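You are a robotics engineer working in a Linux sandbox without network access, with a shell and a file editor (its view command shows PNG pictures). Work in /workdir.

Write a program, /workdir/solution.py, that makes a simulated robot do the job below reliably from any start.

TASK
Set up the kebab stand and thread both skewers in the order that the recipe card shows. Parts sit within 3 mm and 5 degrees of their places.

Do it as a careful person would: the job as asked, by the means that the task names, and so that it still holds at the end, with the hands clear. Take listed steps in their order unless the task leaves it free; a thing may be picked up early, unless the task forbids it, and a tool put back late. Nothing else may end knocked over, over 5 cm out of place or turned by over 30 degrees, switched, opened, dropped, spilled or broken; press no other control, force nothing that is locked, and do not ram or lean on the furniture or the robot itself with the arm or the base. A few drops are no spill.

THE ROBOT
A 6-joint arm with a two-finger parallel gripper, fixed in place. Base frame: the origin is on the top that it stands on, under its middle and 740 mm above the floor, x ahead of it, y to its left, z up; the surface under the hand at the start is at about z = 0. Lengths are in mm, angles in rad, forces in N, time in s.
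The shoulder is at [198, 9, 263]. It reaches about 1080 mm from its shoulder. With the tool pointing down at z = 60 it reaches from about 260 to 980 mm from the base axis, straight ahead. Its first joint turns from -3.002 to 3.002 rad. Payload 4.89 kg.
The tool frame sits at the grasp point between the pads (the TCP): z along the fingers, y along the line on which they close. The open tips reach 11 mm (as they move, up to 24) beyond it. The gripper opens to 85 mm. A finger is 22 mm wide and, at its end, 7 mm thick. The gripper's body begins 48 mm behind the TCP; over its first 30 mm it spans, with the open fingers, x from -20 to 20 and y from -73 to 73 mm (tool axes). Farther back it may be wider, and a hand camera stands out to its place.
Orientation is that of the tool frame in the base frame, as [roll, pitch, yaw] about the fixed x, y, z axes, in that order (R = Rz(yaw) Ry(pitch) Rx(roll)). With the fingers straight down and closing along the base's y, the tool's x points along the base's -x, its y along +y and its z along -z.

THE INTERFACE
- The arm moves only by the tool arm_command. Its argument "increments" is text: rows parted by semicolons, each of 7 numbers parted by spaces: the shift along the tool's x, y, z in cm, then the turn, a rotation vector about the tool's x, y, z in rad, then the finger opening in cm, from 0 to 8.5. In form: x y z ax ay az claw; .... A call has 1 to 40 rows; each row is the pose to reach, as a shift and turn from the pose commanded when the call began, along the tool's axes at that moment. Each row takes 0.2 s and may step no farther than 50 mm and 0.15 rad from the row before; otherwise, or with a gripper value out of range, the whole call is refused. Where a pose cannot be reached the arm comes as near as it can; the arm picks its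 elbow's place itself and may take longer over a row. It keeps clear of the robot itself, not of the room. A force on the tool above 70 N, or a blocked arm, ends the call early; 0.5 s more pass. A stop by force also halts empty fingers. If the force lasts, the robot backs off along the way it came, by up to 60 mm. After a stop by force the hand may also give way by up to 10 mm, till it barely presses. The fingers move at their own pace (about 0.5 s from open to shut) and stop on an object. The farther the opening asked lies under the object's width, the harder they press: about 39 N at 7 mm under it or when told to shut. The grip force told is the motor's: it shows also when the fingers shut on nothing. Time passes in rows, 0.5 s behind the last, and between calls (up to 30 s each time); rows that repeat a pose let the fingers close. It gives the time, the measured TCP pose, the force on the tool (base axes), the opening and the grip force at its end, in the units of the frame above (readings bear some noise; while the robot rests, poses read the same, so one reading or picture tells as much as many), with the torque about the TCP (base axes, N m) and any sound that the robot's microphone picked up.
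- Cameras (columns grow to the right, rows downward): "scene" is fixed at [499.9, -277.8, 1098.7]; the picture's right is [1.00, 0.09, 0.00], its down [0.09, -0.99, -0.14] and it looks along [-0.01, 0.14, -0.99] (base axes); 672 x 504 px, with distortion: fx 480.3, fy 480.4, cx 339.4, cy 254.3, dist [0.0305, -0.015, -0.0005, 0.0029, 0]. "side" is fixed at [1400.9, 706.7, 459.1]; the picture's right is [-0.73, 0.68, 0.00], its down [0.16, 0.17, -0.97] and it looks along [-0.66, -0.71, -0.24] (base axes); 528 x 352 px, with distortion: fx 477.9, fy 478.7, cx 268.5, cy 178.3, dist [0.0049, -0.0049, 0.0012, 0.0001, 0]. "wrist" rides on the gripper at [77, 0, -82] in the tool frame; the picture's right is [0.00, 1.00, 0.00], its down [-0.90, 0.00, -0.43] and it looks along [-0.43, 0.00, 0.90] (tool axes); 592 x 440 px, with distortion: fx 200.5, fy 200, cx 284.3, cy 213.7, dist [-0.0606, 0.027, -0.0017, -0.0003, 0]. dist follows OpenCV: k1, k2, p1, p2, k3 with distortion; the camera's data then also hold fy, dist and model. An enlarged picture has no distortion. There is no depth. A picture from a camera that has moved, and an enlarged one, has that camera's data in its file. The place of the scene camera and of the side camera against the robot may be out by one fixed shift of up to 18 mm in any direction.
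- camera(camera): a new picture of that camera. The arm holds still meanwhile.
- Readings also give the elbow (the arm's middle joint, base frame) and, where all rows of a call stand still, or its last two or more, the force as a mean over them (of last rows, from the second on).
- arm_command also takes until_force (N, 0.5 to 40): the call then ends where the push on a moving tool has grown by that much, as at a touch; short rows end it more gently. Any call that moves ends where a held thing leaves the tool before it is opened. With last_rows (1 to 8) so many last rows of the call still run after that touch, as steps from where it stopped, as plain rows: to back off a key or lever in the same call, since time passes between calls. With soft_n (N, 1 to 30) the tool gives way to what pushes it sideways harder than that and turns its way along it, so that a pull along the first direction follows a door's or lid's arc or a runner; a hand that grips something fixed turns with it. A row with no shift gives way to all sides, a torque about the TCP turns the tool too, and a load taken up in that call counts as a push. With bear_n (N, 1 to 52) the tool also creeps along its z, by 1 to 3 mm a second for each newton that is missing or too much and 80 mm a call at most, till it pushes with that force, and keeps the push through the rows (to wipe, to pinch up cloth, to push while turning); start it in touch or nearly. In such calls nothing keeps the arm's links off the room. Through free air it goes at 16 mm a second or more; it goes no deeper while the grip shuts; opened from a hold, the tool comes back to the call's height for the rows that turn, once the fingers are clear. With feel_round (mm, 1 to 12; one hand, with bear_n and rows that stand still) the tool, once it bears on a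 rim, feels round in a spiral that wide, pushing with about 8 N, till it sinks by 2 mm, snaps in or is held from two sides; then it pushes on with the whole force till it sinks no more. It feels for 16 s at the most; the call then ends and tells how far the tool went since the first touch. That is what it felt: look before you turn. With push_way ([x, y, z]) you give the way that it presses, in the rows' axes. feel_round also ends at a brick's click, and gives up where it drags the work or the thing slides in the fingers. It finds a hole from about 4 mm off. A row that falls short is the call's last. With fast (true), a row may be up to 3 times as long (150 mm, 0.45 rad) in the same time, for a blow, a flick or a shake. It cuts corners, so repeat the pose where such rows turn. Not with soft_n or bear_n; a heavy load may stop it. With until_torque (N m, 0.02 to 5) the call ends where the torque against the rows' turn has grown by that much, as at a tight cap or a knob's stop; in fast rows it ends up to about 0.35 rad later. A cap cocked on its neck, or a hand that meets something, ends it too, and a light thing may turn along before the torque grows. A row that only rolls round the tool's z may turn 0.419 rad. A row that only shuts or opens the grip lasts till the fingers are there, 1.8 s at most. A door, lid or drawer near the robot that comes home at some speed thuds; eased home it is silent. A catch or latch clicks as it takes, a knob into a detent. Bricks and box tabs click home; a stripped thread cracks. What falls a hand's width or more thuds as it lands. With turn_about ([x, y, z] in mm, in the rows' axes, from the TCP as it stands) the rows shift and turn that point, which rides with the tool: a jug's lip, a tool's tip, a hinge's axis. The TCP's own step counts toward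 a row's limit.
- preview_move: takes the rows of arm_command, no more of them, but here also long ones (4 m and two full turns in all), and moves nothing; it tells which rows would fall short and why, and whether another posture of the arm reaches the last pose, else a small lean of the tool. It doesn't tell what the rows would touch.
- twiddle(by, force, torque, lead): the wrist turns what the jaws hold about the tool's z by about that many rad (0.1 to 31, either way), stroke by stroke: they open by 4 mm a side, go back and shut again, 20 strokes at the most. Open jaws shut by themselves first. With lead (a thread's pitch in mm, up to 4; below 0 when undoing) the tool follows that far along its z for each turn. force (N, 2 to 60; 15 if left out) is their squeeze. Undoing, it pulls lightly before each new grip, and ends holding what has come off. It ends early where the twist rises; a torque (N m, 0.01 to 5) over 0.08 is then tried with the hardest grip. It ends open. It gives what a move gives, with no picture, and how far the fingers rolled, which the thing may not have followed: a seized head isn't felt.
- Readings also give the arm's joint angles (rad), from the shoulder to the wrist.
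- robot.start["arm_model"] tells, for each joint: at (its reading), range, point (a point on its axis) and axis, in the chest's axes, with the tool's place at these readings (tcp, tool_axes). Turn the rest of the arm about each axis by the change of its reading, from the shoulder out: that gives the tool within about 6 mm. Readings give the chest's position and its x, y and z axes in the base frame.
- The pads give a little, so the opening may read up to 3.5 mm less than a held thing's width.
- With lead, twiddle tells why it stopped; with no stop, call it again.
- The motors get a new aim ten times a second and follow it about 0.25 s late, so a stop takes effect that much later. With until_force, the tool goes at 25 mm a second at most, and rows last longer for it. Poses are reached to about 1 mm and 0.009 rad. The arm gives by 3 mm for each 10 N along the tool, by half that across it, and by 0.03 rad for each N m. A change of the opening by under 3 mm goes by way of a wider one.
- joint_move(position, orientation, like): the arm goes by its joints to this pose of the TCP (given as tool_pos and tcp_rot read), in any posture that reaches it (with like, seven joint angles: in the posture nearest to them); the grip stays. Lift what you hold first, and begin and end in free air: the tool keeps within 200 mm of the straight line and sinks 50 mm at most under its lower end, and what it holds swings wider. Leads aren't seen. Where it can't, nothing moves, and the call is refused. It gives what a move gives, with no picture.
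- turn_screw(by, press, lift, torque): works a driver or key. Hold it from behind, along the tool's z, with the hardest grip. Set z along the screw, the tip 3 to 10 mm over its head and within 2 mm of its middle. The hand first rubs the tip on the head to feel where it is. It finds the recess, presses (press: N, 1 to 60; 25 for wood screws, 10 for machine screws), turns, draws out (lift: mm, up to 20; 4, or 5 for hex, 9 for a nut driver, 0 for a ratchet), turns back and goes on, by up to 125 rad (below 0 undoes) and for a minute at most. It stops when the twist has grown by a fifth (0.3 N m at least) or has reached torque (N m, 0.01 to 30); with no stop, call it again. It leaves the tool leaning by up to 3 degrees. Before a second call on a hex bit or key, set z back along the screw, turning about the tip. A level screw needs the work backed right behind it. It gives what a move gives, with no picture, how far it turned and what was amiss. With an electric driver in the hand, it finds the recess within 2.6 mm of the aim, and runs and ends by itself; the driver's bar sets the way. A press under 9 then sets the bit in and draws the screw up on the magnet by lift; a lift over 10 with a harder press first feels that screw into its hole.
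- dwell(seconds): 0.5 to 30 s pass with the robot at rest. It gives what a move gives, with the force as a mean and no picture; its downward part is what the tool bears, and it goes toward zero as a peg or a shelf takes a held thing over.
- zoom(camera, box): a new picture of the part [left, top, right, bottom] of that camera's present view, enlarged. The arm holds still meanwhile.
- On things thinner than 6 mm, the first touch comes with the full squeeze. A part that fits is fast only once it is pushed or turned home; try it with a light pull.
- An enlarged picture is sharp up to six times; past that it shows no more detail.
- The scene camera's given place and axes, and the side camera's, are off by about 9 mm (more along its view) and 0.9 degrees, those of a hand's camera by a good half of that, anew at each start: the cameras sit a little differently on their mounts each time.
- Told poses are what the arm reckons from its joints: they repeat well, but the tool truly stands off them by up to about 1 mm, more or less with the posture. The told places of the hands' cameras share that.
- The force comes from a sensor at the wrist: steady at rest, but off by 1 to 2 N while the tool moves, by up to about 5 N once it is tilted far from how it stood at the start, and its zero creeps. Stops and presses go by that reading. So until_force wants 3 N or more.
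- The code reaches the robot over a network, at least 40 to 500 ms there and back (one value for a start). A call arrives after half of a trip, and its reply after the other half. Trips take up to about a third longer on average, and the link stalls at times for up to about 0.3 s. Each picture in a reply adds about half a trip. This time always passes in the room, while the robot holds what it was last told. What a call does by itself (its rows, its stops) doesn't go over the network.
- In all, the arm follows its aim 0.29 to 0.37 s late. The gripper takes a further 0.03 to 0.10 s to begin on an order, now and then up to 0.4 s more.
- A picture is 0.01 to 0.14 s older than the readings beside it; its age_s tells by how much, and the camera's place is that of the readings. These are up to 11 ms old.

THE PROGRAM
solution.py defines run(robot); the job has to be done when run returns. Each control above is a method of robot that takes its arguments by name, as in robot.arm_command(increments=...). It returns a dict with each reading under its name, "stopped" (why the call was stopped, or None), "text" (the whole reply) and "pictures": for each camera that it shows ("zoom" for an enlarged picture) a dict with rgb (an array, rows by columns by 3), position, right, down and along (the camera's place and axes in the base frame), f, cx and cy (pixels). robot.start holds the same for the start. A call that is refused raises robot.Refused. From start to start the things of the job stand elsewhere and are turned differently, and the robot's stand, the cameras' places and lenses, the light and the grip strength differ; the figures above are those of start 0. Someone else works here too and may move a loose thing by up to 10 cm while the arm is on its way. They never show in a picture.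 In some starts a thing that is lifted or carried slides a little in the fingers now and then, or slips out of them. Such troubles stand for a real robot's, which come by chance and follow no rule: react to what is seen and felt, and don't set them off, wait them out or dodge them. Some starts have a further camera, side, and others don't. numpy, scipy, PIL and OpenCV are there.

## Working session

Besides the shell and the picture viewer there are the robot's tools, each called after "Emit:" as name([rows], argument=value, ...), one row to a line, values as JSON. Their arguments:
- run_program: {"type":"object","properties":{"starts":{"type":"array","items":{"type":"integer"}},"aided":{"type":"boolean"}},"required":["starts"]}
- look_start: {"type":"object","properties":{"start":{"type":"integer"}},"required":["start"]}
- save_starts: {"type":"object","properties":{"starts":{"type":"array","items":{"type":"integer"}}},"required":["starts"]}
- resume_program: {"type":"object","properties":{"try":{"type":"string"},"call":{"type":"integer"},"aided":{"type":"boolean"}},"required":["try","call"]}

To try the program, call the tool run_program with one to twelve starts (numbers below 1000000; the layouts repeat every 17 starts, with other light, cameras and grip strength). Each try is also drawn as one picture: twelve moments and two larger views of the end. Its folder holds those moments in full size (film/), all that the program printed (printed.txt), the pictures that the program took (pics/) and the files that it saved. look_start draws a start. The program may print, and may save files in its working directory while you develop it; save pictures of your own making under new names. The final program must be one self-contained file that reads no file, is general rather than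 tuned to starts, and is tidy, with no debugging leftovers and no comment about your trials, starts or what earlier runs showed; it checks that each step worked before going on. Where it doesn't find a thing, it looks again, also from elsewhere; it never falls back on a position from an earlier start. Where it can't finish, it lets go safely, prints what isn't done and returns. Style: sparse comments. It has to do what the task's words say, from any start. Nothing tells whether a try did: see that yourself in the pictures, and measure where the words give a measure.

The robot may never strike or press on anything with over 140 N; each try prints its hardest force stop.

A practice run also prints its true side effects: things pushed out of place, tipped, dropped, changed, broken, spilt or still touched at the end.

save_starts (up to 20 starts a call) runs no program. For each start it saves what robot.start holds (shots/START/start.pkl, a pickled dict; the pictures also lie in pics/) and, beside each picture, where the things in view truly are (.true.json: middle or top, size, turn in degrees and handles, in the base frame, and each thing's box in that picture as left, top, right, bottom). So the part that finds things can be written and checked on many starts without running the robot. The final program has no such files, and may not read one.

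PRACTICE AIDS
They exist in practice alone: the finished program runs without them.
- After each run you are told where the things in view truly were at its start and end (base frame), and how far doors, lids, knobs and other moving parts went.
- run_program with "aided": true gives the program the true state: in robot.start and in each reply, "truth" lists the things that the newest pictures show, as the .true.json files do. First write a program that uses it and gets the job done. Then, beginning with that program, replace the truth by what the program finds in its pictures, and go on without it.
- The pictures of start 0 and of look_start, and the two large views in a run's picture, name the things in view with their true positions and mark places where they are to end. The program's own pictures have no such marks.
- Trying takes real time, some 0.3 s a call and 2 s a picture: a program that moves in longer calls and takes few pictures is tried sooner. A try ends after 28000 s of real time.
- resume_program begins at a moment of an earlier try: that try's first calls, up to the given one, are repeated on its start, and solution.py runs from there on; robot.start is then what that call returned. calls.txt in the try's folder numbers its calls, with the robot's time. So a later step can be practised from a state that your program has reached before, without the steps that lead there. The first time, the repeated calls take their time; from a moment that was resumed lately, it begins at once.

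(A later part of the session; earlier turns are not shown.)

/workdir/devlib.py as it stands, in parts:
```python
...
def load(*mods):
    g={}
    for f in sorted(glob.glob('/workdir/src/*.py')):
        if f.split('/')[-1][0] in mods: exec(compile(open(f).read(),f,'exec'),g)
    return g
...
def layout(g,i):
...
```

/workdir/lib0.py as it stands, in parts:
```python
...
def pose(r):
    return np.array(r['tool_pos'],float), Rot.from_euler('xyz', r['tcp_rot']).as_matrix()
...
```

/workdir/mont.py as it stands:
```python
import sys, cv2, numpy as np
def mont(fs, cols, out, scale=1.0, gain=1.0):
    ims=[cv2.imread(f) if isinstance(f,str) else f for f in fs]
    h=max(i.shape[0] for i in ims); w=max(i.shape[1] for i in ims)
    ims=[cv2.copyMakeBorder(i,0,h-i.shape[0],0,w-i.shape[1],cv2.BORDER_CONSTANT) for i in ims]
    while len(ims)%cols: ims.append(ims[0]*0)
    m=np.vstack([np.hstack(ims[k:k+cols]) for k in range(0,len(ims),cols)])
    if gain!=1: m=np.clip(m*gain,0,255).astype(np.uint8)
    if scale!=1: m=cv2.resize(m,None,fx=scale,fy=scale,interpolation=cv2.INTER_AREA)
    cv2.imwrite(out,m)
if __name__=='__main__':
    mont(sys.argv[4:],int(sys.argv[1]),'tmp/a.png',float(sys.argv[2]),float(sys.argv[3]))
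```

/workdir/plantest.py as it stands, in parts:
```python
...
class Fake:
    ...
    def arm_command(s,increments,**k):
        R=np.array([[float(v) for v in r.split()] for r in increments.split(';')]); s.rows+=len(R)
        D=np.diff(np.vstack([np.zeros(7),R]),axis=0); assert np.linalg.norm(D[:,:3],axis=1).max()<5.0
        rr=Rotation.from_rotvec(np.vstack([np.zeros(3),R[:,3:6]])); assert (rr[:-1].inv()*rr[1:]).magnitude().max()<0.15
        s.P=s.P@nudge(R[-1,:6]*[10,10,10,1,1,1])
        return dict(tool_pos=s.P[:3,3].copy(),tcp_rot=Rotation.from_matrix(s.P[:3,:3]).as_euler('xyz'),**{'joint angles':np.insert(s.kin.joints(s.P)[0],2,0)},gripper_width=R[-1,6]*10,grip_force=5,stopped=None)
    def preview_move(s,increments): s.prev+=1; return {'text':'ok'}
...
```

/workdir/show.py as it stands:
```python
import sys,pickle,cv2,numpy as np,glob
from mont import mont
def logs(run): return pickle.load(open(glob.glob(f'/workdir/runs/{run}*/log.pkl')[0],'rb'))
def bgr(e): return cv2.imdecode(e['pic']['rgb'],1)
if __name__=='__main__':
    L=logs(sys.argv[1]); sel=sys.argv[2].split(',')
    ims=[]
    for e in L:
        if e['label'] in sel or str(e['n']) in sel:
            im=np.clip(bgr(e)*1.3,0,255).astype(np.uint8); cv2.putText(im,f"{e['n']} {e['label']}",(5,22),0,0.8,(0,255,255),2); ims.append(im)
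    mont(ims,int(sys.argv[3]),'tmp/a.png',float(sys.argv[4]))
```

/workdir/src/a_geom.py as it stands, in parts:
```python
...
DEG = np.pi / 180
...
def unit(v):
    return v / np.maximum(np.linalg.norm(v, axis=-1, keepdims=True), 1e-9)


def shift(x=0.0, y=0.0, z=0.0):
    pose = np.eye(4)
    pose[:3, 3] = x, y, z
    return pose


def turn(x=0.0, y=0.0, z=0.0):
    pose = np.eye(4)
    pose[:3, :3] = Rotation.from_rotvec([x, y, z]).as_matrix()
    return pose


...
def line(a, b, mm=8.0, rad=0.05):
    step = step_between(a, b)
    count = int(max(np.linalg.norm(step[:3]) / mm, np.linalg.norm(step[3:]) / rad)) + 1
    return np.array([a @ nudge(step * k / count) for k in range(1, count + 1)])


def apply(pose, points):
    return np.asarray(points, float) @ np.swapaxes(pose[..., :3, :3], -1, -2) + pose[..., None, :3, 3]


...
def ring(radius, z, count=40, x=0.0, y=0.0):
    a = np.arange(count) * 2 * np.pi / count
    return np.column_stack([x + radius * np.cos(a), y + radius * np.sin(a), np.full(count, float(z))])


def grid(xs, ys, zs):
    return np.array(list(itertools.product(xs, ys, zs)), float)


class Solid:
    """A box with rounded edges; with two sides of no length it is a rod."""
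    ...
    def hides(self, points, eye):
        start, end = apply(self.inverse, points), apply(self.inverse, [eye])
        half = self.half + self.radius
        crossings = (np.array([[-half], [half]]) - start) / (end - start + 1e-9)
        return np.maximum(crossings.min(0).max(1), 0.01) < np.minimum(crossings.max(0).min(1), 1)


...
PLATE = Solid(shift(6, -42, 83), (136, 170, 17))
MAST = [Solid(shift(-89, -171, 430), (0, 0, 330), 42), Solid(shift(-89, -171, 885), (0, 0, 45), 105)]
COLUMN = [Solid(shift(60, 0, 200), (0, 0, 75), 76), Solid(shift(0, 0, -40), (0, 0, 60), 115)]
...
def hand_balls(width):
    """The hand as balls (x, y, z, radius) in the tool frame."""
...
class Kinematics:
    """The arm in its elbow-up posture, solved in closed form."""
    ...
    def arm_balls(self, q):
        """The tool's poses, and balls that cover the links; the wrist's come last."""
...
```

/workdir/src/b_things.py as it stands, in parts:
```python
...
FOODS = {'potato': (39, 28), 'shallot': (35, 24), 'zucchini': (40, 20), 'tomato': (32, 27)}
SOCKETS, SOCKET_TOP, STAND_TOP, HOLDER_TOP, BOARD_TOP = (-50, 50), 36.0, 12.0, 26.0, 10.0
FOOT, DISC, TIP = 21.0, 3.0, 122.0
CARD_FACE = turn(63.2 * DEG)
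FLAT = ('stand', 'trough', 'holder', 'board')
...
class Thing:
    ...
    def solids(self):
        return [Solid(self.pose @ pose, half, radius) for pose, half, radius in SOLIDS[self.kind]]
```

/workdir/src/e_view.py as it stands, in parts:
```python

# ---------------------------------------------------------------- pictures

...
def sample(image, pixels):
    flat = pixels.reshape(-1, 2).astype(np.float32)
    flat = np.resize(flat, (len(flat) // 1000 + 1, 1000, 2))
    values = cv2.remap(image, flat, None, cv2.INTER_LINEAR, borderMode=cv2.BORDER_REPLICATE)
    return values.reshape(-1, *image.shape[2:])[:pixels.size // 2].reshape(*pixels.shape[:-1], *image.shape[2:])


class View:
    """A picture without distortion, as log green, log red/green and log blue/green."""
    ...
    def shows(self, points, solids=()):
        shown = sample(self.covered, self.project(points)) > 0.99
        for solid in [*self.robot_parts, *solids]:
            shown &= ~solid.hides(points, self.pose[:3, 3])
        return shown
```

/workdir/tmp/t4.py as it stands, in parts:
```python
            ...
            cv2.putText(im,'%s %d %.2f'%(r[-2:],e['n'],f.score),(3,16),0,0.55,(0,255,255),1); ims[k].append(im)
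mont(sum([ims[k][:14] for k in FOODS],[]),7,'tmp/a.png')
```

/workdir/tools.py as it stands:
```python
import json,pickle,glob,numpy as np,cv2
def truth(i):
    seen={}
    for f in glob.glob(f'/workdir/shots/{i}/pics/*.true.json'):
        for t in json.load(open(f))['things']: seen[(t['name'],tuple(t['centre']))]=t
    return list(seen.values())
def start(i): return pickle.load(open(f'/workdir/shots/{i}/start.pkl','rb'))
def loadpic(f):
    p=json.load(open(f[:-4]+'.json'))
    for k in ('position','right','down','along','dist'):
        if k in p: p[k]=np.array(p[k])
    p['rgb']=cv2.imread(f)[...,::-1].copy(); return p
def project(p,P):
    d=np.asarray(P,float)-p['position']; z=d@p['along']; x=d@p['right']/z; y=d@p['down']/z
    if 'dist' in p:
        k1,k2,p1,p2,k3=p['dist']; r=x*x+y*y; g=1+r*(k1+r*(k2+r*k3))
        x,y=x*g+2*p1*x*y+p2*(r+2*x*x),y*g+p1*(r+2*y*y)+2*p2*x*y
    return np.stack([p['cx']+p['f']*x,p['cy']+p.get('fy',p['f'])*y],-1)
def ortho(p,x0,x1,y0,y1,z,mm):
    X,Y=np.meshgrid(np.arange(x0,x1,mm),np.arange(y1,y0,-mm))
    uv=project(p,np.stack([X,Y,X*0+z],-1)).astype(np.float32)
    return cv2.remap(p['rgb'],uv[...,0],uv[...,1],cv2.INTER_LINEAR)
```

```bash
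cd /workdir && cat > src/g_find.py <<'E'


# ---------------------------------------------------------------- finding by colour

# Ranges of log green, log red/green and log blue/green, less those of the table.
COLOURS = {
    'table': ((-1.0, 0.45), (-0.09, 0.06), (-0.07, 0.15)),
    'iron': ((-2.5, -0.25), (-0.28, -0.09), (0.14, 0.42)),
    'steel': ((-0.4, 1.5), (-0.27, -0.11), (0.15, 0.42)),
    'grey': ((-1.5, 1.5), (-0.28, -0.07), (0.11, 0.42)),
    'white': ((0.1, 1.2), (-0.25, -0.09), (0.15, 0.36)),
    'holder': ((-1.1, 0.4), (-0.02, 0.18), (-0.4, -0.05)),
    'potato': ((-1.0, 0.7), (-0.05, 0.16), (-0.45, -0.08)),
    'shallot': ((-1.6, 1.0), (-0.115, 0.5), (0.22, 0.8)),
    'zucchini': ((-1.8, 1.2), (-0.9, -0.11), (-0.9, 0.11)),
    'tomato': ((-2.2, 0.8), (0.25, 1.6), (-0.5, 0.3)),
}


def border(x, y, z):
    return np.vstack([grid(np.linspace(-0.8 * x, 0.8 * x, 6), (-y, y), (z,)),
                      grid((-x, x), np.linspace(-0.6 * y, 0.6 * y, 4), (z,))])


def slab(colour, x, y, z, margin):
    return [(colour, np.vstack([border(x - margin, y - margin, z), border(x / 2, y / 2, z)]), 0.9),
            ('table', border(x + 1.5 * margin, y + 1.5 * margin, z / 2), 0.9)]


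# For each kind: the search's step, the turns to try, and what colour which points should show for which share.
PATTERNS = {
    'card': (22, range(0, 360, 8), [
        ('white', apply(CARD_FACE, grid(np.linspace(-185, 185, 8), (25, 80, 140, 200, 260), (0,))), 0.65),
        ('table', grid(np.linspace(-190, 190, 8), (-25,), (0,)), 0.7),
        ('table', apply(CARD_FACE, grid((-240,), (10, 40, 70), (0,))), 0.9),
        ('table', apply(CARD_FACE, grid((240,), (10, 40, 70), (0,))), 0.9)]),
    'stand': (10, range(0, 180, 6), slab('iron', 100, 50, STAND_TOP, 10)),
    'board': (14, range(0, 180, 6), slab('white', 140, 85, BOARD_TOP, 14)),
    'holder': (8, range(0, 180, 6), [('holder', np.vstack([border(67, 18, 24), border(15, 8, 24)]), 0.8),
                                     ('not holder', border(92, 42, 13), 1.0), ('table', border(100, 50, 13), 0.4)]),
    'trough': (7, range(0, 180, 5), slab('steel', 90, 29, 11, 8)),
    'skewer': (3, (0,), [('grey', np.vstack([ring(5, DISC, 6), ring(9, DISC, 10)]), 0.85), ('holder', ring(19, 0, 16), 0.7)]),
    **{kind: (4, (0,), [(kind, np.vstack([ring(0.17 * size[0], 3, 6), ring(0.36 * size[0], 3, 12)]), 0.9),
                        ('not ' + kind, ring(0.5 * size[0] + 11, 0, 16), 0.9), ('ground', ring(45, -12, 16), 0.35)])
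       for kind, size in FOODS.items()},
}
LEVEL = {'skewer': HOLDER_TOP, **{kind: size[1] / 2 for kind, size in FOODS.items()}}


def table_colour(view, middle):
    points = middle + grid(np.arange(-350, 350, 10), np.arange(-350, 350, 10), (0,))
    colours = sample(view.colour, view.project(points[view.shows(points)]))
    colours = colours[colours[:, 1] - colours[:, 2] > np.percentile(colours[:, 1] - colours[:, 2], 60)]
    colour = np.median(colours, 0)
    for spread in (0.1, 0.05):
        colour = np.median(colours[np.linalg.norm(colours[:, 1:] - colour[1:], axis=1) < spread], 0)
    return colour


class Search:
    """Looks for the things' patterns of colour in one view."""

    def __init__(self, view, table):
        self.view, self.colour = view, view.colour - table.astype(np.float32)
        self.pixels = np.stack(np.meshgrid(*[np.arange(1, n, 2) for n in view.size]), -1)
        self.rays = unit(np.dstack([(self.pixels - view.centre) / view.f, np.ones(self.pixels.shape[:2])])) @ view.pose[:3, :3].T
        self.far = (view.pose[:3, 3] + 2000 * self.rays).reshape(-1, 3)
        self.open = view.shows(self.far).reshape(self.rays.shape[:2])
        self.colour = sample(self.colour, self.pixels)
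        self.ground = self.layer('table')

    def layer(self, name):
        if name == 'ground':
            return self.ground
        if name.startswith('not '):
            return 1 - self.layer(name[4:])
        low, high = np.array(COLOURS[name]).T
        inside = np.minimum(self.colour - low, high - self.colour) / [0.2, 0.05, 0.05]
        return np.clip(0.5 + inside.min(2), 0, 1).astype(np.float32)

    def account_for(self, thing):
        """Keeps a thing that is known from being taken for another."""
        covered = np.any([solid.hides(self.far, self.view.pose[:3, 3]) for solid in thing.solids()[:1]], 0)
        covered = ndimage.binary_dilation(covered.reshape(self.open.shape), iterations=2)
        self.ground[covered] = 1
        return covered

    def find(self, kind, hidden, reach):
        """Places that match, the best first: (score, pose)."""
        step, turns, groups = PATTERNS[kind]
        eye, level, known = self.view.pose[:3, 3], LEVEL.get(kind, 0.0), self.open & ~hidden
        layers = [np.pad(np.where(known, self.layer(name), 0.45 * share), 1, constant_values=0.45 * share).astype(np.float32)
                  for name, _, share in groups]
        rays = self.rays[known & (layers[0][1:-1, 1:-1] > 0.6) & (self.rays[..., 2] < -0.4)]
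        far = (level + groups[0][1][:, 2].min() - eye[2]) / rays[:, 2]
        places = np.unique(np.round((eye[:2] + far[:, None] * rays[:, :2])[far < reach] / step), axis=0) * step
        places = np.column_stack([places, np.full(len(places), level)])
        scores = np.ones((len(turns), len(places)))
        for score, angle in zip(scores, turns):
            for layer, (_, points, share) in sorted(zip(layers, groups), key=lambda pair: len(pair[1][1])):
                alive = score > 0.25
                pixels = self.view.project(places[alive, None] + apply(turn(z=angle * DEG), points))
                score[alive] *= np.minimum(sample(layer, pixels / 2 + 0.5).mean(1) / share, 1.1)
        found, best = [], scores.max(0, initial=0)
        while best.max(initial=0) > 0.35 and len(found) < 4:
            k = best.argmax()
            near = np.linalg.norm(places - places[k], axis=1)
            top = (near < 3 * step) & (best > 0.97 * best[k])
            found.append((best[k], shift(*places[top].mean(0)) @ turn(z=turns[scores[:, k].argmax()] * DEG)))
            best[near < 7 * step] = 0
        return found
E
cat > tmp/t7.py <<'E'
import sys; sys.path.insert(0,'/workdir')
from vdev import *
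from tools import start
from devlib import layout
import os
def robot_solids(st):
    kin=Kinematics(st); q=np.delete(st['joint angles'],2)[None]
    poses,c,r=kin.arm_balls(q); hb=hand_balls(85)
    return [PLATE]+MAST+COLUMN+[Solid(shift(*p),(0,0,0),rr) for p,rr in zip(c[0],r)]+[Solid(poses[0]@shift(0,0,-70),(45,75,90))]
for i in [int(a) for a in sys.argv[1:]] or sorted(int(d) for d in os.listdir('shots')):
    st=start(i); p=st['pictures']['scene']; v=View(p,np.eye(4),robot_solids(st)); T=layout(g,i)
    mid=v.pose[:3,3]-v.pose[:3,2]*v.pose[2,3]/v.pose[2,2]
    t0=time.time(); wood=table_colour(v,mid); S=Search(v,wood); hid=np.zeros_like(S.open); out=[]
    for k in PATTERNS:
        F=S.find(k,hid if k!='skewer' else hid0,1600); s=''
        for sc,P in F[:3 if k in FOODS or k=='skewer' else 2]:
            d=min([np.linalg.norm((o.place-P[:3,3])[:2]) for o in T if o.kind==k],default=999)
            s+=' %.2f%s'%(sc,'' if d<50 else '*')
        out.append(k[:2]+s)
        if k=='holder': hid0=hid.copy()
        if F and k in('card',)+FLAT:
            c=S.account_for(Thing(k,F[0][1]))
            if k in('card','holder'): hid=hid|c
    print(i,' | '.join(out),'%.1fs'%(time.time()-t0))
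E
python tmp/t7.py
```

```text
0 ca 1.46 1.44* | st 1.21 0.64* | bo 1.05 0.65* | ho 1.13 0.81* | tr 1.12 0.85* | sk 1.21 1.21 0.37* | po 1.33 1.33 | sh 1.33 1.33 | zu 1.33 1.33 0.68* | to 1.33 1.33 1.0s
1 ca 1.46* 1.43 | st 1.21 0.65* | bo 0.49* 0.49* | ho 1.21 0.79* | tr 1.15 0.85 | sk 1.21 1.18 | po 1.33 | sh 1.33 0.54* 0.36* | zu 1.33 0.56 0.45* | to 1.33 1.33 0.46* 1.0s
2 ca 1.46* 1.25* | st 1.21 0.65* | bo 0.50* 0.50* | ho 0.88 0.78* | tr 0.94 0.65 | sk 1.19 | po 1.27 0.94* 0.78* | sh 1.33 | zu 1.33 0.46* 0.46* | to 1.33 1.33 1.2s
3 ca 1.46 1.45* | st 1.21 0.60* | bo 1.19 0.69* | ho 1.02 0.77* | tr 1.12 0.87* | sk 1.19 0.36 | po 1.33 1.33 | sh 1.33 1.33 | zu 1.33 1.33 0.42 | to 1.33 1.25 1.3s
4 ca 1.30 1.25* | st 1.21 0.65* | bo 1.15 0.62* | ho 1.21 0.80* | tr 1.10 0.79* | sk 1.21 1.21 0.38* | po 1.33 1.33 0.38 | sh 1.33 1.33 | zu 1.33 1.33 0.47 | to 1.33 1.33 0.7s
5 ca 1.46 1.33* | st 1.09 0.64* | bo 1.16* 0.61* | ho 1.05 0.81* | tr 1.09 0.85* | sk 1.17 1.05 | po 1.33 0.52 | sh 1.33 1.31 | zu 1.33 1.33 0.57* | to 1.33 1.33 1.5s
6 ca 1.46 1.28* | st 1.21 0.67* | bo 1.19 0.64* | ho 0.90 0.81* | tr 1.10 0.89* | sk 1.21 1.12 | po 1.33 1.33 0.43 | sh 1.33 1.33 | zu 1.33 1.33 0.42* | to 1.33 1.33 0.9s
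7 ca 1.46 1.46* | st 0.68 0.52* | bo 1.14 0.64* | ho 0.75* 0.62* | tr 0.81* 0.70* | sk | po 1.27 | sh 1.33 1.33 0.37* | zu 1.33 1.33 0.54* | to 1.33 0.76 0.9s
8 ca 1.28* 1.12 | st 1.21 0.64* | bo 0.61 0.49* | ho 1.14 0.77* | tr 1.11 0.73* | sk 1.21 1.21 | po 1.33 | sh 1.33 1.18 | zu 1.33 0.43 | to 1.33 1.33 0.9s
9 ca 1.46 1.25* | st 0.88 0.55* | bo 1.21 0.64* | ho 0.88* 0.77* | tr 0.96 0.85* | sk 1.15 0.42* 0.36* | po 1.30 0.94* 0.74* | sh 1.32 1.31 | zu 1.33 1.33 | to 1.33 1.30 0.8s
10 ca 1.25* 1.23* | st 1.05 0.60* | bo | ho | tr 0.46* | sk 0.40* | po | sh 1.33 0.92 | zu 0.69* 0.64* 0.61* | to 1.33 0.5s
11 ca 1.46* 1.41* | st 1.21 0.64* | bo 0.52* 0.47* | ho 0.95 0.83* | tr 0.81 0.75 | sk 1.17 0.74 | po 1.33 1.05 | sh 1.33 | zu 1.10 0.89* 0.78* | to 1.33 1.19 1.5s
12 ca 1.46 1.46* | st 1.21 0.63* | bo 1.21 0.64* | ho 0.94 0.76 | tr 1.12 0.88* | sk 1.14 1.06 | po 1.33 1.33 0.73* | sh 1.33 1.33 | zu 1.33 1.33 0.41 | to 1.33 1.33 1.4s
13 ca 1.38 1.17* | st 0.59 0.47* | bo 1.16 0.52* | ho 0.76* 0.75* | tr 0.87 0.84* | sk 0.91 0.38* 0.37* | po 1.30 0.93* 0.42* | sh 1.33 1.33 | zu 1.33 1.33 | to 1.33 1.32 0.9s
14 ca 1.46 1.44* | st 1.21 0.53* | bo 1.10 0.64* | ho 1.17 0.81* | tr 1.03 0.90* | sk 1.21 1.09 | po 1.33 1.29 0.45 | sh 1.33 1.33 0.40* | zu 1.33 1.32 0.52* | to 1.33 1.33 1.5s
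15 ca 1.46* 1.46 | st 1.07 0.63* | bo 0.55* 0.47* | ho 1.13 0.79* | tr 1.14 0.79* | sk 1.21 1.18 0.41* | po 1.33 1.33 0.39 | sh 1.33 1.24 0.54* | zu 1.33 | to 1.33 1.33 0.64* 1.1s
16 ca 1.46* 1.46* | st 1.21 0.67* | bo 1.13 0.60* | ho 0.89 0.68* | tr 1.04 0.87* | sk 1.21 0.35* | po 1.27 1.25 | sh 1.33 1.33 0.40* | zu 1.33 1.33 0.54* | to 1.33 1.33 1.1s
17 ca 1.46* 1.08* | st 0.66 0.52* | bo 0.51* 0.50* | ho 1.20 0.87 | tr 1.09 0.74* | sk 1.21 1.20 | po 1.32 | sh 1.33 1.33 | zu 1.33 0.62* 0.61 | to 1.33 1.1s
18 ca 1.46* 1.38* | st 0.48 | bo 1.03 0.59* | ho 0.83 0.78* | tr 0.82* 0.66* | sk 1.21 0.48* 0.40* | po 1.33 1.30 | sh 1.33 1.33 | zu 1.33 | to 1.22 1.09 1.0s
19 ca 1.45* 1.42* | st 1.21 0.63* | bo 0.50* 0.48* | ho 0.90 0.79* | tr 0.90 0.70* | sk 1.21 0.42 0.38* | po 1.33 0.67 | sh 1.33 | zu 1.33 0.46 0.39* | to 1.33 1.33 1.3s
20 ca 1.46 1.32* | st 1.21 0.57* | bo 1.18 0.67* | ho 1.17 0.80* | tr 1.13 0.89* | sk 1.21 1.19 | po 1.33 1.33 | sh 1.33 1.33 | zu 1.33 1.33 0.45* | to 1.33 1.32 0.9s
21 ca 1.46* 1.24* | st 1.21 0.65* | bo 1.12 0.62* | ho 1.16 0.79* | tr 0.79* 0.76* | sk 1.21 1.21 0.46* | po 1.33 1.32 | sh 1.33 1.33 | zu 1.33 1.33 | to 1.33 1.33 0.8s
22 ca 1.42 1.30* | st 1.21 0.65* | bo 1.21* 0.62* | ho 1.09 0.79* | tr 1.11 0.90* | sk 1.21 1.21 0.43* | po 1.33 1.31 | sh 1.33 1.33 | zu 1.33 1.33 0.57* | to 1.33 1.33 0.8s
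23 ca 1.25* 1.22* | st 1.21 0.63* | bo 0.57* 0.56* | ho 0.74* 0.65* | tr 0.66* 0.63* | sk 1.21 | po 0.94* 0.66* 0.63* | sh 1.33 0.38* 0.36* | zu 1.33 1.33 | to 0.9s
24 ca 1.46* 1.19* | st 0.83 0.47* | bo 0.55* 0.54* | ho 0.95 0.76* | tr 0.88 0.74* | sk 1.18 1.14 | po 1.33 | sh 1.33 0.84 | zu 0.67 0.54* 0.40* | to 1.33 1.2s
25 ca 1.25* 1.16* | st | bo 0.48* 0.47* | ho 0.64* | tr 0.89 0.72* | sk 0.39* | po | sh 1.33 0.47* | zu 1.33 0.58* 0.54* | to 1.33 0.8s
26 ca 1.31* 1.07* | st 1.21 0.65* | bo 0.84 0.56* | ho 1.18 0.77* | tr 1.11 0.76* | sk 1.18 1.13 0.38* | po 1.33 1.31 | sh 1.33 0.52 | zu 1.33 1.32 0.44 | to 1.33 1.33 1.4s
27 ca 1.46 1.46* | st 1.09 0.59* | bo 1.08 0.63* | ho 1.12 0.79* | tr 1.17 0.81 | sk 1.21 1.21 0.35* | po 1.33 1.33 | sh 1.33 1.33 | zu 1.33 1.33 0.63* | to 1.33 1.33 0.9s
28 ca 1.46* 1.46* | st 1.21 0.64* | bo 1.11 0.62* | ho 0.94 0.82* | tr 1.13 0.80 | sk 1.18 1.09 | po 1.33 1.33 0.79* | sh 1.33 1.33 0.35* | zu 1.33 1.33 0.40 | to 1.33 1.0s
29 ca 1.46 1.37* | st 0.87 0.59* | bo 1.21 0.65* | ho 1.05 0.81* | tr 1.11 0.87* | sk 1.21 1.18 | po 1.33 1.33 | sh 1.33 1.33 | zu 1.33 1.33 0.53* | to 1.33 1.33 0.9s
30 ca 1.46* 1.36* | st 1.21 0.66* | bo 0.48* 0.47* | ho 1.10 0.79* | tr 0.99 0.86 | sk 1.21 1.17 | po 1.33 | sh 1.33 1.33 0.50* | zu 1.33 0.72 0.65* | to 1.33 1.33 0.39* 0.9s
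31 ca 1.25* 1.06* | st 1.21 0.57* | bo 0.56 0.49* | ho 1.15 0.82* | tr 1.15 0.81 | sk 1.21 1.18 0.40* | po 1.14 | sh 1.31 | zu 0.61* 0.51 | to 1.33 1.18 1.0s
32 ca 1.46 1.24* | st 1.21 0.67* | bo 1.07* 0.60* | ho 1.21 0.81* | tr 1.04 0.85* | sk 1.21 1.21 0.37* | po 1.33 1.33 0.38 | sh 1.33 1.33 0.43* | zu 1.33 1.33 0.60* | to 1.33 1.33 1.1s
33 ca 1.46* 1.36* | st 0.91 0.56* | bo 1.14 0.62* | ho 0.62* 0.38* | tr 0.86* 0.71* | sk 0.36* 0.35* | po 1.33 | sh 1.33 1.33 0.35* | zu 1.33 1.33 0.74* | to 1.33 1.33 0.9s
34 ca 1.46* 1.23* | st 0.82 0.48* | bo 0.45* 0.43* | ho 0.94 0.85* | tr 1.13 0.72* | sk 1.21 0.55 | po 1.33 | sh 1.33 1.33 | zu | to 1.33 1.33 0.9s
35 ca 1.46 1.45* | st 1.21 0.67* | bo 1.06 0.54* | ho 1.21 0.77* | tr 1.11 0.87* | sk 1.21 1.18 0.44* | po 1.33 1.32 0.36 | sh 1.33 1.33 | zu 1.33 1.33 0.52* | to 1.33 1.31 1.1s
36 ca 1.46 1.46* | st 1.21 0.66* | bo 1.21 0.63* | ho 0.97 0.81* | tr 1.11 0.88* | sk 1.02 0.96 0.36* | po 1.33 1.33 | sh 1.33 1.33 | zu 1.33 1.33 0.40 | to 1.33 1.33 1.1s
37 ca 1.33* 1.11* | st | bo 0.59 0.50* | ho 1.02 0.75* | tr 0.80* 0.79* | sk 1.21 1.21 | po 1.33 | sh 1.33 | zu 1.33 1.19 0.35 | to 1.33 0.86 0.8s
38 ca 1.46 1.23* | st 1.15 0.60* | bo 1.13 0.60* | ho 1.21 0.79* | tr 1.09 0.78* | sk 1.21 1.21 | po 1.33 1.33 0.42 | sh 1.33 1.33 | zu 1.33 1.33 0.63* | to 1.33 1.33 1.1s
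39 ca 1.46 1.21* | st 1.20 0.64 | bo 1.21* 0.58* | ho 0.98 0.73* | tr 0.97 0.88* | sk 1.21 0.38* | po 1.33 1.33 0.43 | sh 1.33 1.33 | zu 1.33 1.33 0.77* | to 1.33 1.33 0.9s
40 ca 1.33* 1.18* | st 1.21 0.60* | bo 0.61* 0.44* | ho 0.83 0.76* | tr 0.54* 0.51* | sk 1.14 0.99 | po 1.33 0.40* | sh 1.33 | zu 1.19 0.77 | to 1.33 1.1s
41 ca 1.46 1.46* | st 1.09 0.55* | bo 1.10 0.64* | ho 0.78* 0.75* | tr 0.82* 0.67* | sk 1.05 | po 1.33 0.63 | sh 1.33 1.33 | zu 1.33 1.33 0.72* | to 1.33 1.33 1.2s
42 ca 1.46 1.46* | st 1.21 0.64* | bo 1.18 0.62* | ho 1.21 0.89 | tr 1.13 0.86* | sk 1.21 1.21 | po 1.33 1.23 | sh 1.33 1.33 | zu 1.33 1.26 0.72* | to 1.33 1.33 1.0s
43 ca 1.46 1.46* | st 1.21 0.64* | bo 1.21 0.64* | ho 1.20 0.84* | tr 1.15 0.87* | sk 1.21 1.15 | po 1.33 1.27 0.49 | sh 1.33 1.33 | zu 1.32 1.28 0.78* | to 1.33 1.33 1.2s
44 ca 1.41* 1.15* | st 0.57 0.44 | bo 0.90 0.53* | ho 0.71* 0.45* | tr 1.10 0.79* | sk | po 1.26 0.48* 0.47* | sh 1.33 0.77 0.50* | zu 1.24 0.93 0.61* | to 1.33 1.33 1.1s
45 ca 1.46* 1.26* | st 1.08 0.58* | bo 0.48* 0.45* | ho 0.81* 0.81* | tr 0.51 0.51* | sk 1.13 | po 1.26 0.44 0.44 | sh 1.33 0.48* 0.42* | zu 1.09 0.68* 0.62* | to 1.33 0.55 1.4s
46 ca 1.46* 1.46* | st 1.21 0.63* | bo 1.21 0.68* | ho 0.92 0.80* | tr 1.10 0.87* | sk 1.19 1.18 | po 1.33 1.33 0.70* | sh 1.33 1.33 | zu 1.33 1.33 | to 1.33 1.33 0.46* 1.0s
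47 ca 1.46 1.34* | st 0.64 0.50* | bo 1.14 0.56* | ho 0.79* 0.78 | tr 0.86* 0.85 | sk 1.07 0.59 0.38* | po 1.32 0.81* 0.71* | sh 1.33 1.33 | zu 1.33 1.33 | to 1.33 1.33 0.9s
48 ca 1.46* 1.46* | st 1.21 0.53* | bo 1.15 0.63* | ho 1.21 0.78* | tr 1.14 0.87* | sk 1.21 1.21 0.41* | po 1.33 1.33 | sh 1.33 1.33 | zu 1.10 0.65* 0.55* | to 1.33 1.33 1.2s
49 ca 1.46* 1.44* | st 1.21 0.65* | bo 1.10* 0.60* | ho 1.17 0.80* | tr 0.86* 0.76* | sk 1.21 1.21 0.36* | po 1.33 1.33 | sh 1.33 1.33 | zu 1.33 1.33 0.67* | to 1.33 1.1s
50 ca 1.46* 1.34* | st 1.20 0.61* | bo 1.13 0.59* | ho 0.94 0.72* | tr 0.88 0.86* | sk 1.21 1.12 0.36* | po 1.29 1.29 | sh 1.33 1.33 | zu 1.33 1.33 0.67* | to 1.33 1.33 1.3s
61 ca 1.46 1.43* | st 0.75 0.47* | bo 0.96 0.52* | ho 1.16 0.80* | tr 1.13 0.80* | sk 1.21 1.16 0.49* | po 1.29 | sh 1.33 1.33 | zu 1.33 1.33 | to 1.33 1.33 1.2s
62 ca 1.46 1.34* | st 1.21 0.65* | bo 1.08 0.63* | ho 0.99 0.81* | tr 1.13 0.84 | sk 1.21 1.05 | po 1.33 1.32 0.41* | sh 1.33 1.33 0.53* | zu 1.33 1.33 0.38 | to 1.33 1.33 0.9s
67 ca 1.46* 1.29* | st 1.21 0.65* | bo 1.11 0.57* | ho 1.06 0.78* | tr 1.12 0.83* | sk 1.21 1.18 0.43* | po 1.32 1.30 | sh 1.33 1.33 | zu 1.33 1.05 0.44* | to 1.33 1.33 0.8s
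78 ca 1.46 1.28* | st 0.60 0.42* | bo 1.06 0.58* | ho 0.71* 0.71* | tr 0.86* 0.77* | sk 0.50 | po 1.33 1.33 | sh 1.33 1.33 | zu 1.33 1.33 0.43 | to 1.33 1.33 1.1s
79 ca 1.46 1.46* | st 1.21 0.64* | bo 1.10 0.58* | ho 0.99 0.81* | tr 1.07 0.74* | sk 1.03 0.48 0.36* | po 1.33 1.32 0.42 | sh 1.33 1.30 0.45* | zu 1.33 1.33 0.67* | to 1.33 1.33 1.5s
84 ca 1.46* 1.46* | st 1.21 0.65* | bo 1.15 0.58* | ho 0.93 0.75 | tr 0.87 0.87* | sk 1.21 0.96 0.37* | po 1.33 1.31 0.45* | sh 1.33 1.33 | zu 1.33 1.33 0.41 | to 1.33 1.33 1.3s
```

```bash
cd /workdir && cat > src/g_find.py <<'E'


# ---------------------------------------------------------------- finding by colour

# Ranges of log green, log red/green and log blue/green, less those of the table.
COLOURS = {
    'table': ((-1.0, 0.45), (-0.09, 0.06), (-0.07, 0.15)),
    'iron': ((-2.5, -0.25), (-0.28, -0.09), (0.14, 0.42)),
    'steel': ((-0.4, 1.5), (-0.27, -0.11), (0.15, 0.42)),
    'grey': ((-1.5, 1.5), (-0.28, -0.07), (0.11, 0.42)),
    'white': ((0.1, 1.2), (-0.21, -0.1), (0.17, 0.34)),
    'holder': ((-1.1, 0.4), (-0.02, 0.18), (-0.4, -0.05)),
    'potato': ((-1.0, 0.7), (-0.05, 0.16), (-0.45, -0.08)),
    'shallot': ((-1.6, 1.0), (-0.115, 0.5), (0.22, 0.8)),
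    'zucchini': ((-1.8, 1.2), (-0.9, -0.11), (-0.9, 0.11)),
    'tomato': ((-2.2, 0.8), (0.25, 1.6), (-0.5, 0.3)),
}


def sides(x, y, z):
    return ([grid(np.linspace(-0.8 * x, 0.8 * x, 7), (end,), (z,)) for end in (-y, y)]
            + [grid((end,), np.linspace(-0.7 * y, 0.7 * y, 5), (z,)) for end in (-x, x)])


def slab(colour, x, y, z, margin, share=0.9):
    inside = np.vstack(sides(x - margin, y - margin, z) + sides(x / 2, y / 2, z))
    outside = sides(x + 2 * margin, y + 2 * margin, z / 2)
    return ([(colour, inside[end * inside[:, 0] >= 0], share) for end in (1, -1)]
            + [('not ' + colour, side, 0.9) for side in outside] + [('ground', np.vstack(outside), 0.7)])


def on_card(xs, ys):
    return apply(CARD_FACE, grid(xs, ys, (0,)))


# For each kind: the search's step, the turns to try, and which colour what share of some points should show.
PATTERNS = {
    'card': (20, range(0, 360, 6), [
        ('white', on_card(np.linspace(-190, 190, 12), (20, 50)), 0.55), ('table', grid(np.linspace(-190, 190, 8), (-22,), (0,)), 0.7),
        *[('white', on_card(end * np.linspace(60, 195, 4), np.linspace(20, 200, 6)), 0.6) for end in (1, -1)],
        *[('table', on_card((end,), (10, 40, 70)), 0.9) for end in (-235, 235)],
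        ('print', on_card(np.linspace(-170, 170, 6), np.linspace(40, 200, 4)), 0.6)]),
    'stand': (10, range(0, 180, 6), slab('iron', 100, 50, STAND_TOP, 10)),
    'board': (12, range(0, 180, 5), slab('white', 140, 85, BOARD_TOP, 12)),
    'holder': (8, range(0, 180, 6), slab('holder', 75, 25, 22, 9, 0.7)),
    'trough': (7, range(0, 180, 5), slab('steel', 90, 29, 11, 8, 0.85)),
    'skewer': (3, (0,), [('grey', np.vstack([ring(5, DISC, 6), ring(9, DISC, 10)]), 0.85), ('holder', ring(19, 0, 16), 0.7)]),
    **{kind: (4, (0,), [(kind, np.vstack([ring(0.17 * size[0], 3, 6), ring(0.36 * size[0], 3, 12)]), 0.9),
                        ('not ' + kind, ring(0.5 * size[0] + 11, 0, 16), 0.9), ('ground', ring(45, -12, 16), 0.5)])
       for kind, size in FOODS.items()},
}
LEVEL = {'skewer': HOLDER_TOP, **{kind: size[1] / 2 for kind, size in FOODS.items()}}


def table_colour(view, middle):
    points = middle + grid(np.arange(-350, 350, 10), np.arange(-350, 350, 10), (0,))
    colours = sample(view.colour, view.project(points[view.shows(points)]))
    colours = colours[colours[:, 1] - colours[:, 2] > np.percentile(colours[:, 1] - colours[:, 2], 60)]
    colour = np.median(colours, 0)
    for spread in (0.1, 0.05):
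        colour = np.median(colours[np.linalg.norm(colours[:, 1:] - colour[1:], axis=1) < spread], 0)
    return colour


def likeness(colour, name):
    low, high = np.array(COLOURS[name]).T
    return np.clip(0.5 + (np.minimum(colour - low, high - colour) / [0.2, 0.05, 0.05]).min(-1), 0, 1)


class Search:
    """Looks for the things' patterns of colour in one view, taken at half its size."""

    def __init__(self, view, table):
        self.view, self.eye = view, view.pose[:3, 3]
        pixels = np.dstack(np.meshgrid(*[np.arange(1, n, 2) for n in view.size]))
        self.colour = sample(view.colour, pixels) - table
        self.rays = unit(np.dstack([(pixels - view.centre) / view.f, np.ones(pixels.shape[:2])])) @ view.pose[:3, :3].T
        self.far = (self.eye + 2000 * self.rays).reshape(-1, 3)
        self.open = view.shows(self.far).reshape(pixels.shape[:2])
        self.covers = {}

    def account_for(self, thing):
        """Keeps a large thing that is known from being taken for another."""
        covered = thing.solids()[0].hides(self.far, self.eye).reshape(self.open.shape)
        self.covers[thing.kind] = ndimage.binary_dilation(covered, iterations=2)

    def layer(self, name):
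        if name.startswith('not '):
            return 1 - self.layer(name[4:])
        if name == 'ground':
            return np.max([likeness(self.colour, 'table'), *self.covers.values()], 0)
        if name == 'print':
            return np.minimum((ndimage.grey_closing(self.colour[..., 0], 9) - ndimage.minimum_filter(self.colour[..., 0], 9)) / 0.4, 1)
        layer = likeness(self.colour, name)
        for kind in {'card', {'steel': 'board', 'potato': 'holder'}.get(name)} & set(self.covers):
            layer[self.covers[kind]] = 0
        return layer

    def find(self, kind, reach):
        """Places that match, the best first: (score, pose)."""
        step, turns, groups = PATTERNS[kind]
        level = LEVEL.get(kind, 0.0)
        layers = {name: np.pad(np.where(self.open, self.layer(name), 0.4), 1, constant_values=0.4).astype(np.float32)
                  for name in {group[0] for group in groups}}
        rays = self.rays[(layers[groups[0][0]][1:-1, 1:-1] > 0.6) & (self.rays[..., 2] < -0.4)]
        far = (level + groups[0][1][:, 2].min() - self.eye[2]) / rays[:, 2]
        places = np.unique(np.round((self.eye[:2] + far[:, None] * rays[:, :2])[far < reach] / step), axis=0) * step
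        places = np.column_stack([places, np.full(len(places), level)])
        scores = np.ones((len(turns), len(places)))
        for score, angle in zip(scores, turns):
            if kind == 'card':
                score *= unit(self.eye - places) @ (turn(z=angle * DEG) @ CARD_FACE)[:3, 2] > 0.3
            for name, points, share in sorted(groups, key=lambda group: len(group[1])):
                alive = score > 0.2
                pixels = self.view.project(places[alive, None] + apply(turn(z=angle * DEG), points))
                shown = sample(layers[name], pixels / 2 + 0.5).mean(1)
                score[alive] *= np.minimum(shown / share, 0.95 + 0.05 * shown)
        found, best = [], scores.max(0, initial=0)
        while best.max(initial=0) > 0.2 and len(found) < 4:
            k = best.argmax()
            near = np.linalg.norm(places - places[k], axis=1)
            top = (near < 3 * step) & (best > 0.98 * best[k])
            found.append((best[k], shift(*places[top].mean(0)) @ turn(z=turns[scores[:, k].argmax()] * DEG)))
            best[near < 7 * step] = 0
        return found
E
python - <<'E'
s=open('tmp/t7.py').read()
a=s.index("    t0=time.time()")
s=s[:a]+'''    t0=time.time(); wood=table_colour(v,mid); S=Search(v,wood); out=[]
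    for k in PATTERNS:
        F=S.find(k,1600); s=''
        for n,(sc,P) in enumerate(F[:3 if k in FOODS or k=='skewer' else 2]):
            d=min([np.linalg.norm((o.place-P[:3,3])[:2]) for o in T if o.kind==k],default=999)
            if sc>.3: s+=' %d%s'%(sc*100,'' if d<50 else '*%d'%d if d<120 else '*')
        out.append(k[:2]+s)
        if F and k in('card',)+FLAT and F[0][0]>.3: S.account_for(Thing(k,F[0][1]))
    print(i,'|'.join(out),'%.1fs'%(time.time()-t0))
'''
open('tmp/t7.py','w').write(s)
E
python tmp/t7.py
```

```text
0 ca 96 74*|st 99|bo 99|ho 88 31*57|tr 99 38|sk 99 99 43*|po 99 99|sh 100 99|zu 99 99 60*|to 100 99 0.9s
1 ca 95 59*|st 100|bo 96|ho 97 39|tr 99 42|sk 99 98 47*|po 99 99|sh 99 99|zu 100 100 37*|to 100 99 1.0s
2 ca 80* 61*70|st 99|bo|ho 42 33*51|tr 66 37*|sk 99 41* 38*|po 99 96* 75*|sh 100 34*|zu 100 41* 40*|to 99 99 1.1s
3 ca 96 87*|st 100|bo 99|ho 51|tr 99 42|sk 98 37* 37*|po 100 99|sh 99 99|zu 100 100 32*|to 100 100 1.1s
4 ca 94 41*|st 99|bo 99|ho 97 44*51|tr 99 37*75|sk 99 99 37*|po 100 99|sh 100 100|zu 100 99|to 99 99 0.8s
5 ca 97 74*|st 68|bo 99*|ho 72 38*71|tr 99 42|sk 98 94 37*|po 99 99 35|sh 99 99|zu 99 99 50*|to 99 99 1.2s
6 ca 95 78*|st 100|bo 99|ho 47|tr 99 46|sk 99 98 38*|po 99 99 52*|sh 100 100|zu 100 100 37*|to 100 99 0.9s
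7 ca 82 81*|st 30|bo 99|ho|tr|sk 32*|po 99 99|sh 99 99|zu 99 99 46*|to 99 68 0.9s
8 ca 91 56*|st 100|bo 99|ho 85 37*55|tr 99 36*62|sk 99 99 35*|po 100 99|sh 100 99|zu 100 99|to 100 100 0.9s
9 ca 96 72*|st 45|bo 99|ho 54*|tr 60 36*66|sk 98 46* 42*|po 99 84* 65*|sh 99 99|zu 100 99|to 99 99 0.9s
10 ca 63* 50*|st 71|bo|ho|tr|sk 47* 43* 34*|po|sh 99 83|zu 56* 53* 33*|to 100 0.6s
11 ca 92* 86*105|st 100|bo|ho 53|tr 57* 52|sk 98 78 40*|po 99 86 64*|sh 100|zu 99 79* 61*|to 99 99 1.3s
12 ca 96 82*|st 99|bo 99 31*86|ho 66 33*53|tr 99 44|sk 98 95 43*|po 100 99 98*|sh 99 99|zu 100 99 37|to 99 99 1.3s
13 ca 95 71*|st|bo 98|ho 32*96|tr 77 36*74|sk 93 43* 43*|po 99 99|sh 99 99|zu 100 99|to 99 99 0.9s
14 ca 96 75*|st 99|bo 99 32*62|ho 96 40*71|tr 68 36*78|sk 98 98 37*|po 99 99 38*50|sh 99 99|zu 99 99 42*|to 99 99 1.3s
15 ca 96 92*|st 99|bo 99*|ho 84 37*55|tr 99 38*57|sk 99 99 39*|po 99 99 32|sh 99 99|zu 100 100|to 100 99 0.9s
16 ca 96* 80*|st 100|bo 99|ho|tr 87 32|sk 99 44* 39*|po 99 99 76*|sh 100 99 32*|zu 100 99 48*|to 100 99 1.0s
17 ca 79* 41|st 30|bo|ho 97 64|tr 99 36*70|sk 99 98 41*|po 99|sh 100 99|zu 100 99 54*|to 100 99 1.1s
18 ca 96 77*|st|bo 85|ho 38 31*79|tr|sk 99 47* 39*|po 100 99 91*|sh 100 99|zu 100|to 99 98 0.8s
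19 ca 81* 76*69|st 99|bo|ho 33|tr 62* 62|sk 98 45* 44|po 100 96* 70*|sh 100|zu 100 34*|to 100 99 1.1s
20 ca 96 58*|st 100|bo 99|ho 96 39|tr 99 46|sk 99 99 38*|po 99 99|sh 100 99|zu 100 99 34*|to 100 99 0.9s
21 ca 96 54*|st 99|bo 99|ho 94 46*60|tr|sk 99 99 41*|po 99 99|sh 100 100|zu 100 99|to 99 99 0.7s
22 ca 94 69*|st 99|bo 99* 34*|ho 81 33|tr 99 45|sk 99 99 47|po 99 99 30*|sh 99 99|zu 100 99 45*|to 100 99 0.8s
23 ca 66* 60*|st 100|bo|ho|tr|sk 99 34* 33*|po 99 81* 58*|sh 99|zu 100 100|to 99 0.8s
24 ca 52* 34*|st 45|bo|ho 49|tr 51*53 38*|sk 99 98 36*|po 68 38* 34*|sh 99 98|zu 46* 30*|to 99 1.0s
25 ca 56* 52*67|st|bo|ho|tr 74|sk 46* 35* 34*|po|sh|zu 100 50* 47*|to 99 0.8s
26 ca 69* 57*58|st 99|bo|ho 96 45*66|tr 99 42|sk 98 98 48*|po 99|sh 99 99|zu 99 36*59 33*|to 99 1.2s
27 ca 96 72*|st 83|bo 91|ho 77 36*57|tr 99 39|sk 99 99 34*|po 99 99|sh 100 100|zu 100 100 54*|to 100 100 0.9s
28 ca 96 84*|st 99|bo 98|ho 54 32|tr 99 38|sk 98 98 39*|po 99 99 90*|sh 100 99 31*|zu 99 99 35|to 99 99 1.0s
29 ca 96 83*|st 53|bo 99|ho 60|tr 99 35|sk 98 98 36*|po 100 99 39*|sh 100 99|zu 100 100 47*|to 99 99 0.9s
30 ca 88* 73*|st 100|bo|ho 86|tr 58 34*|sk 99 98 39*|po 100|sh 99 99|zu 100 57* 53|to 100 99 0.9s
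31 ca 51*|st 99|bo|ho 94 61|tr 99 42|sk 98 98 47*|po 99 94 47|sh|zu 51* 44|to 100 0.9s
32 ca 96 86*|st 99|bo 99* 32*|ho 97 47*55|tr 99 42|sk 99 99 37*|po 100 99|sh 99 99 31*|zu 100 99 51*|to 99 99 1.0s
33 ca 97* 72*|st 50|bo 99|ho|tr|sk 35* 34* 33*|po 99 99|sh 100 99 32*|zu 99 99 65*|to 99 99 0.9s
34 ca 87* 68*|st 34|bo|ho 53 38*67|tr 99 43|sk 99 59 32*|po 99|sh 99 99|zu 38|to 100 99 0.9s
35 ca 96 93*|st 99|bo 96 35*87|ho 97 44*54|tr 99 32*73|sk 99 98 44*|po 99 99 32|sh 99 99|zu 100 99 45*|to 99 99 1.1s
36 ca 96 91*|st 99|bo 99|ho 60 33*74|tr 99 37|sk 91 86 46*|po 99 99 93*|sh 100 99|zu 100 100|to 100 100 1.0s
37 ca 70* 56*|st|bo 99|ho 65|tr|sk 99 99 35*|po 100 99 34*|sh 99|zu 100 99 38|to 99 99 49* 0.7s
38 ca 96 54*|st 99|bo 99|ho 97 38*59|tr 99 32*57|sk 99 99 37*|po 100 99|sh 99 99|zu 99 99 55*|to 99 99 0.9s
39 ca 96 77*|st 99|bo 99* 33*|ho 53|tr 74|sk 99 40 36*|po 100 99 42|sh 100 99|zu 100 100 68*|to 100 99 0.8s
40 ca 68* 39*|st 99|bo|ho 42|tr 71* 34*|sk 99 95 37*|po 99 58* 51*|sh 99|zu 100|to 99 99 1.1s
41 ca 95 92*|st 81|bo 99|ho|tr|sk 95 37* 33*|po 99 64* 56|sh 100 99 30*|zu 100 99 56*|to 100 100 1.0s
42 ca 95 59*|st 100|bo 99 30*106|ho 96 50|tr 99 37|sk 99 99 33*|po 99 99|sh 100 99|zu 100 99 59*|to 100 99 0.9s
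43 ca 97 92*|st 99|bo 99|ho 96 50*58|tr 99 44|sk 99 98 38*|po 99 99 47*|sh 99 99|zu 99 99 66*|to 99 99 1.0s
44 ca 84* 35*|st|bo 52|ho|tr 98 30*90|sk 39* 38* 35*|po 99 99 42*|sh 99 99 36*|zu 99 81 45*|to 100 99 0.9s
45 ca 90*105 87*|st 78|bo 99|ho|tr 48* 36*|sk 98 40* 35*|po 99 73* 72*|sh 100 99 33*|zu 99 99 49*|to 99 34 1.2s
46 ca 97 78*|st 100|bo 99 31*77|ho 45*79 38|tr 99 41*51|sk 99 99 43*|po 99 99 78*|sh 100 99|zu 100 100|to 99 99 0.9s
47 ca 95 61*|st|bo 99|ho 50*52 36*|tr 58|sk 98 65 42*|po 99 99 44*|sh 100 99|zu 100 100 39*|to 99 99 0.8s
48 ca 96 83*|st 99|bo 99 33*86|ho 97 43*59|tr 99 39*50|sk 99 98 48*|po 99 99|sh 100 99|zu 100 99 57*|to 100 100 1.0s
49 ca 88*89 49*|st 99|bo 99*|ho 94 35*60|tr 35|sk 99 99 37*|po 100 99|sh 100 99|zu 100 100 58*|to 99 44 0.9s
50 ca 96* 83*|st 99|bo 99|ho 50|tr 55|sk 98 98 40*106|po 99 99 57*|sh 100 100|zu 100 100 59*|to 99 99 1.1s
61 ca 97 86*|st|bo 70|ho 96 39*65|tr 99 42|sk 99 98 53*|po 99 99|sh 99 99|zu 100 98|to 99 99 0.9s
62 ca 95 70*|st 99|bo 99|ho 50|tr 99 44|sk 99 98 39*|po 99 99 36*53|sh 100 99 37*|zu 99 99 36|to 100 99 0.8s
67 ca 97* 68*|st 99|bo 99|ho 83|tr 99 35|sk 99 98 55*|po 99 99|sh 100 99|zu 100 100 38*|to 99 99 0.8s
78 ca 95 47*|st|bo 98|ho|tr 41|sk 53 34* 34*|po 99 99 72*|sh 99 99|zu 100 99|to 100 99 0.9s
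79 ca 97 91*|st 99|bo 99|ho 53|tr 96 39*|sk 97 50 46*|po 99 99 37|sh 99 99 31*|zu 99 99 59*|to 100 99 1.1s
84 ca 95* 85*|st 99|bo 99|ho 51|tr 59 31|sk 99 89 34*|po 99 99 58*|sh 99 99|zu 100 100 35|to 99 99 1.1s
```

```bash
cd /workdir && cat > tmp/t8.py <<'E'
import sys; sys.path.insert(0,'/workdir')
exec(open('tmp/t7.py').read().split('for i in [int')[0])
ims=[]
for i in [int(a) for a in sys.argv[1:]]:
    st=start(i); p=st['pictures']['scene']; v=View(p,np.eye(4),robot_solids(st))
    mid=v.pose[:3,3]-v.pose[:3,2]*v.pose[2,3]/v.pose[2,2]
    S=Search(v,table_colour(v,mid)); im=img(v,0.9)
    im[~cv2.resize(S.open.astype(np.uint8),tuple(v.size)).astype(bool)]//=2
    for (sc,P),col in zip(S.find('card',1600),((0,255,0),(0,0,255))):
        px=v.project(apply(P,OUTLINES['card'][0][0][[0,2,3,1]])).astype(np.int32); cv2.polylines(im,[px],True,col,2); cv2.line(im,tuple(px[0]),tuple(px[1]),(255,0,0),3); cv2.putText(im,'%d'%(sc*100),tuple(px[:2].mean(0).astype(int)),0,.8,col,2)
    cv2.putText(im,str(i),(5,25),0,1,(0,255,255),2); ims.append(cv2.resize(im,(560,420)))
mont(ims,4,'tmp/a.png',0.85)
E
python tmp/t8.py 2 11 16 23 24 25 26 31 40 10 35 17 30 34 37 44
```

```text
(no output)
```

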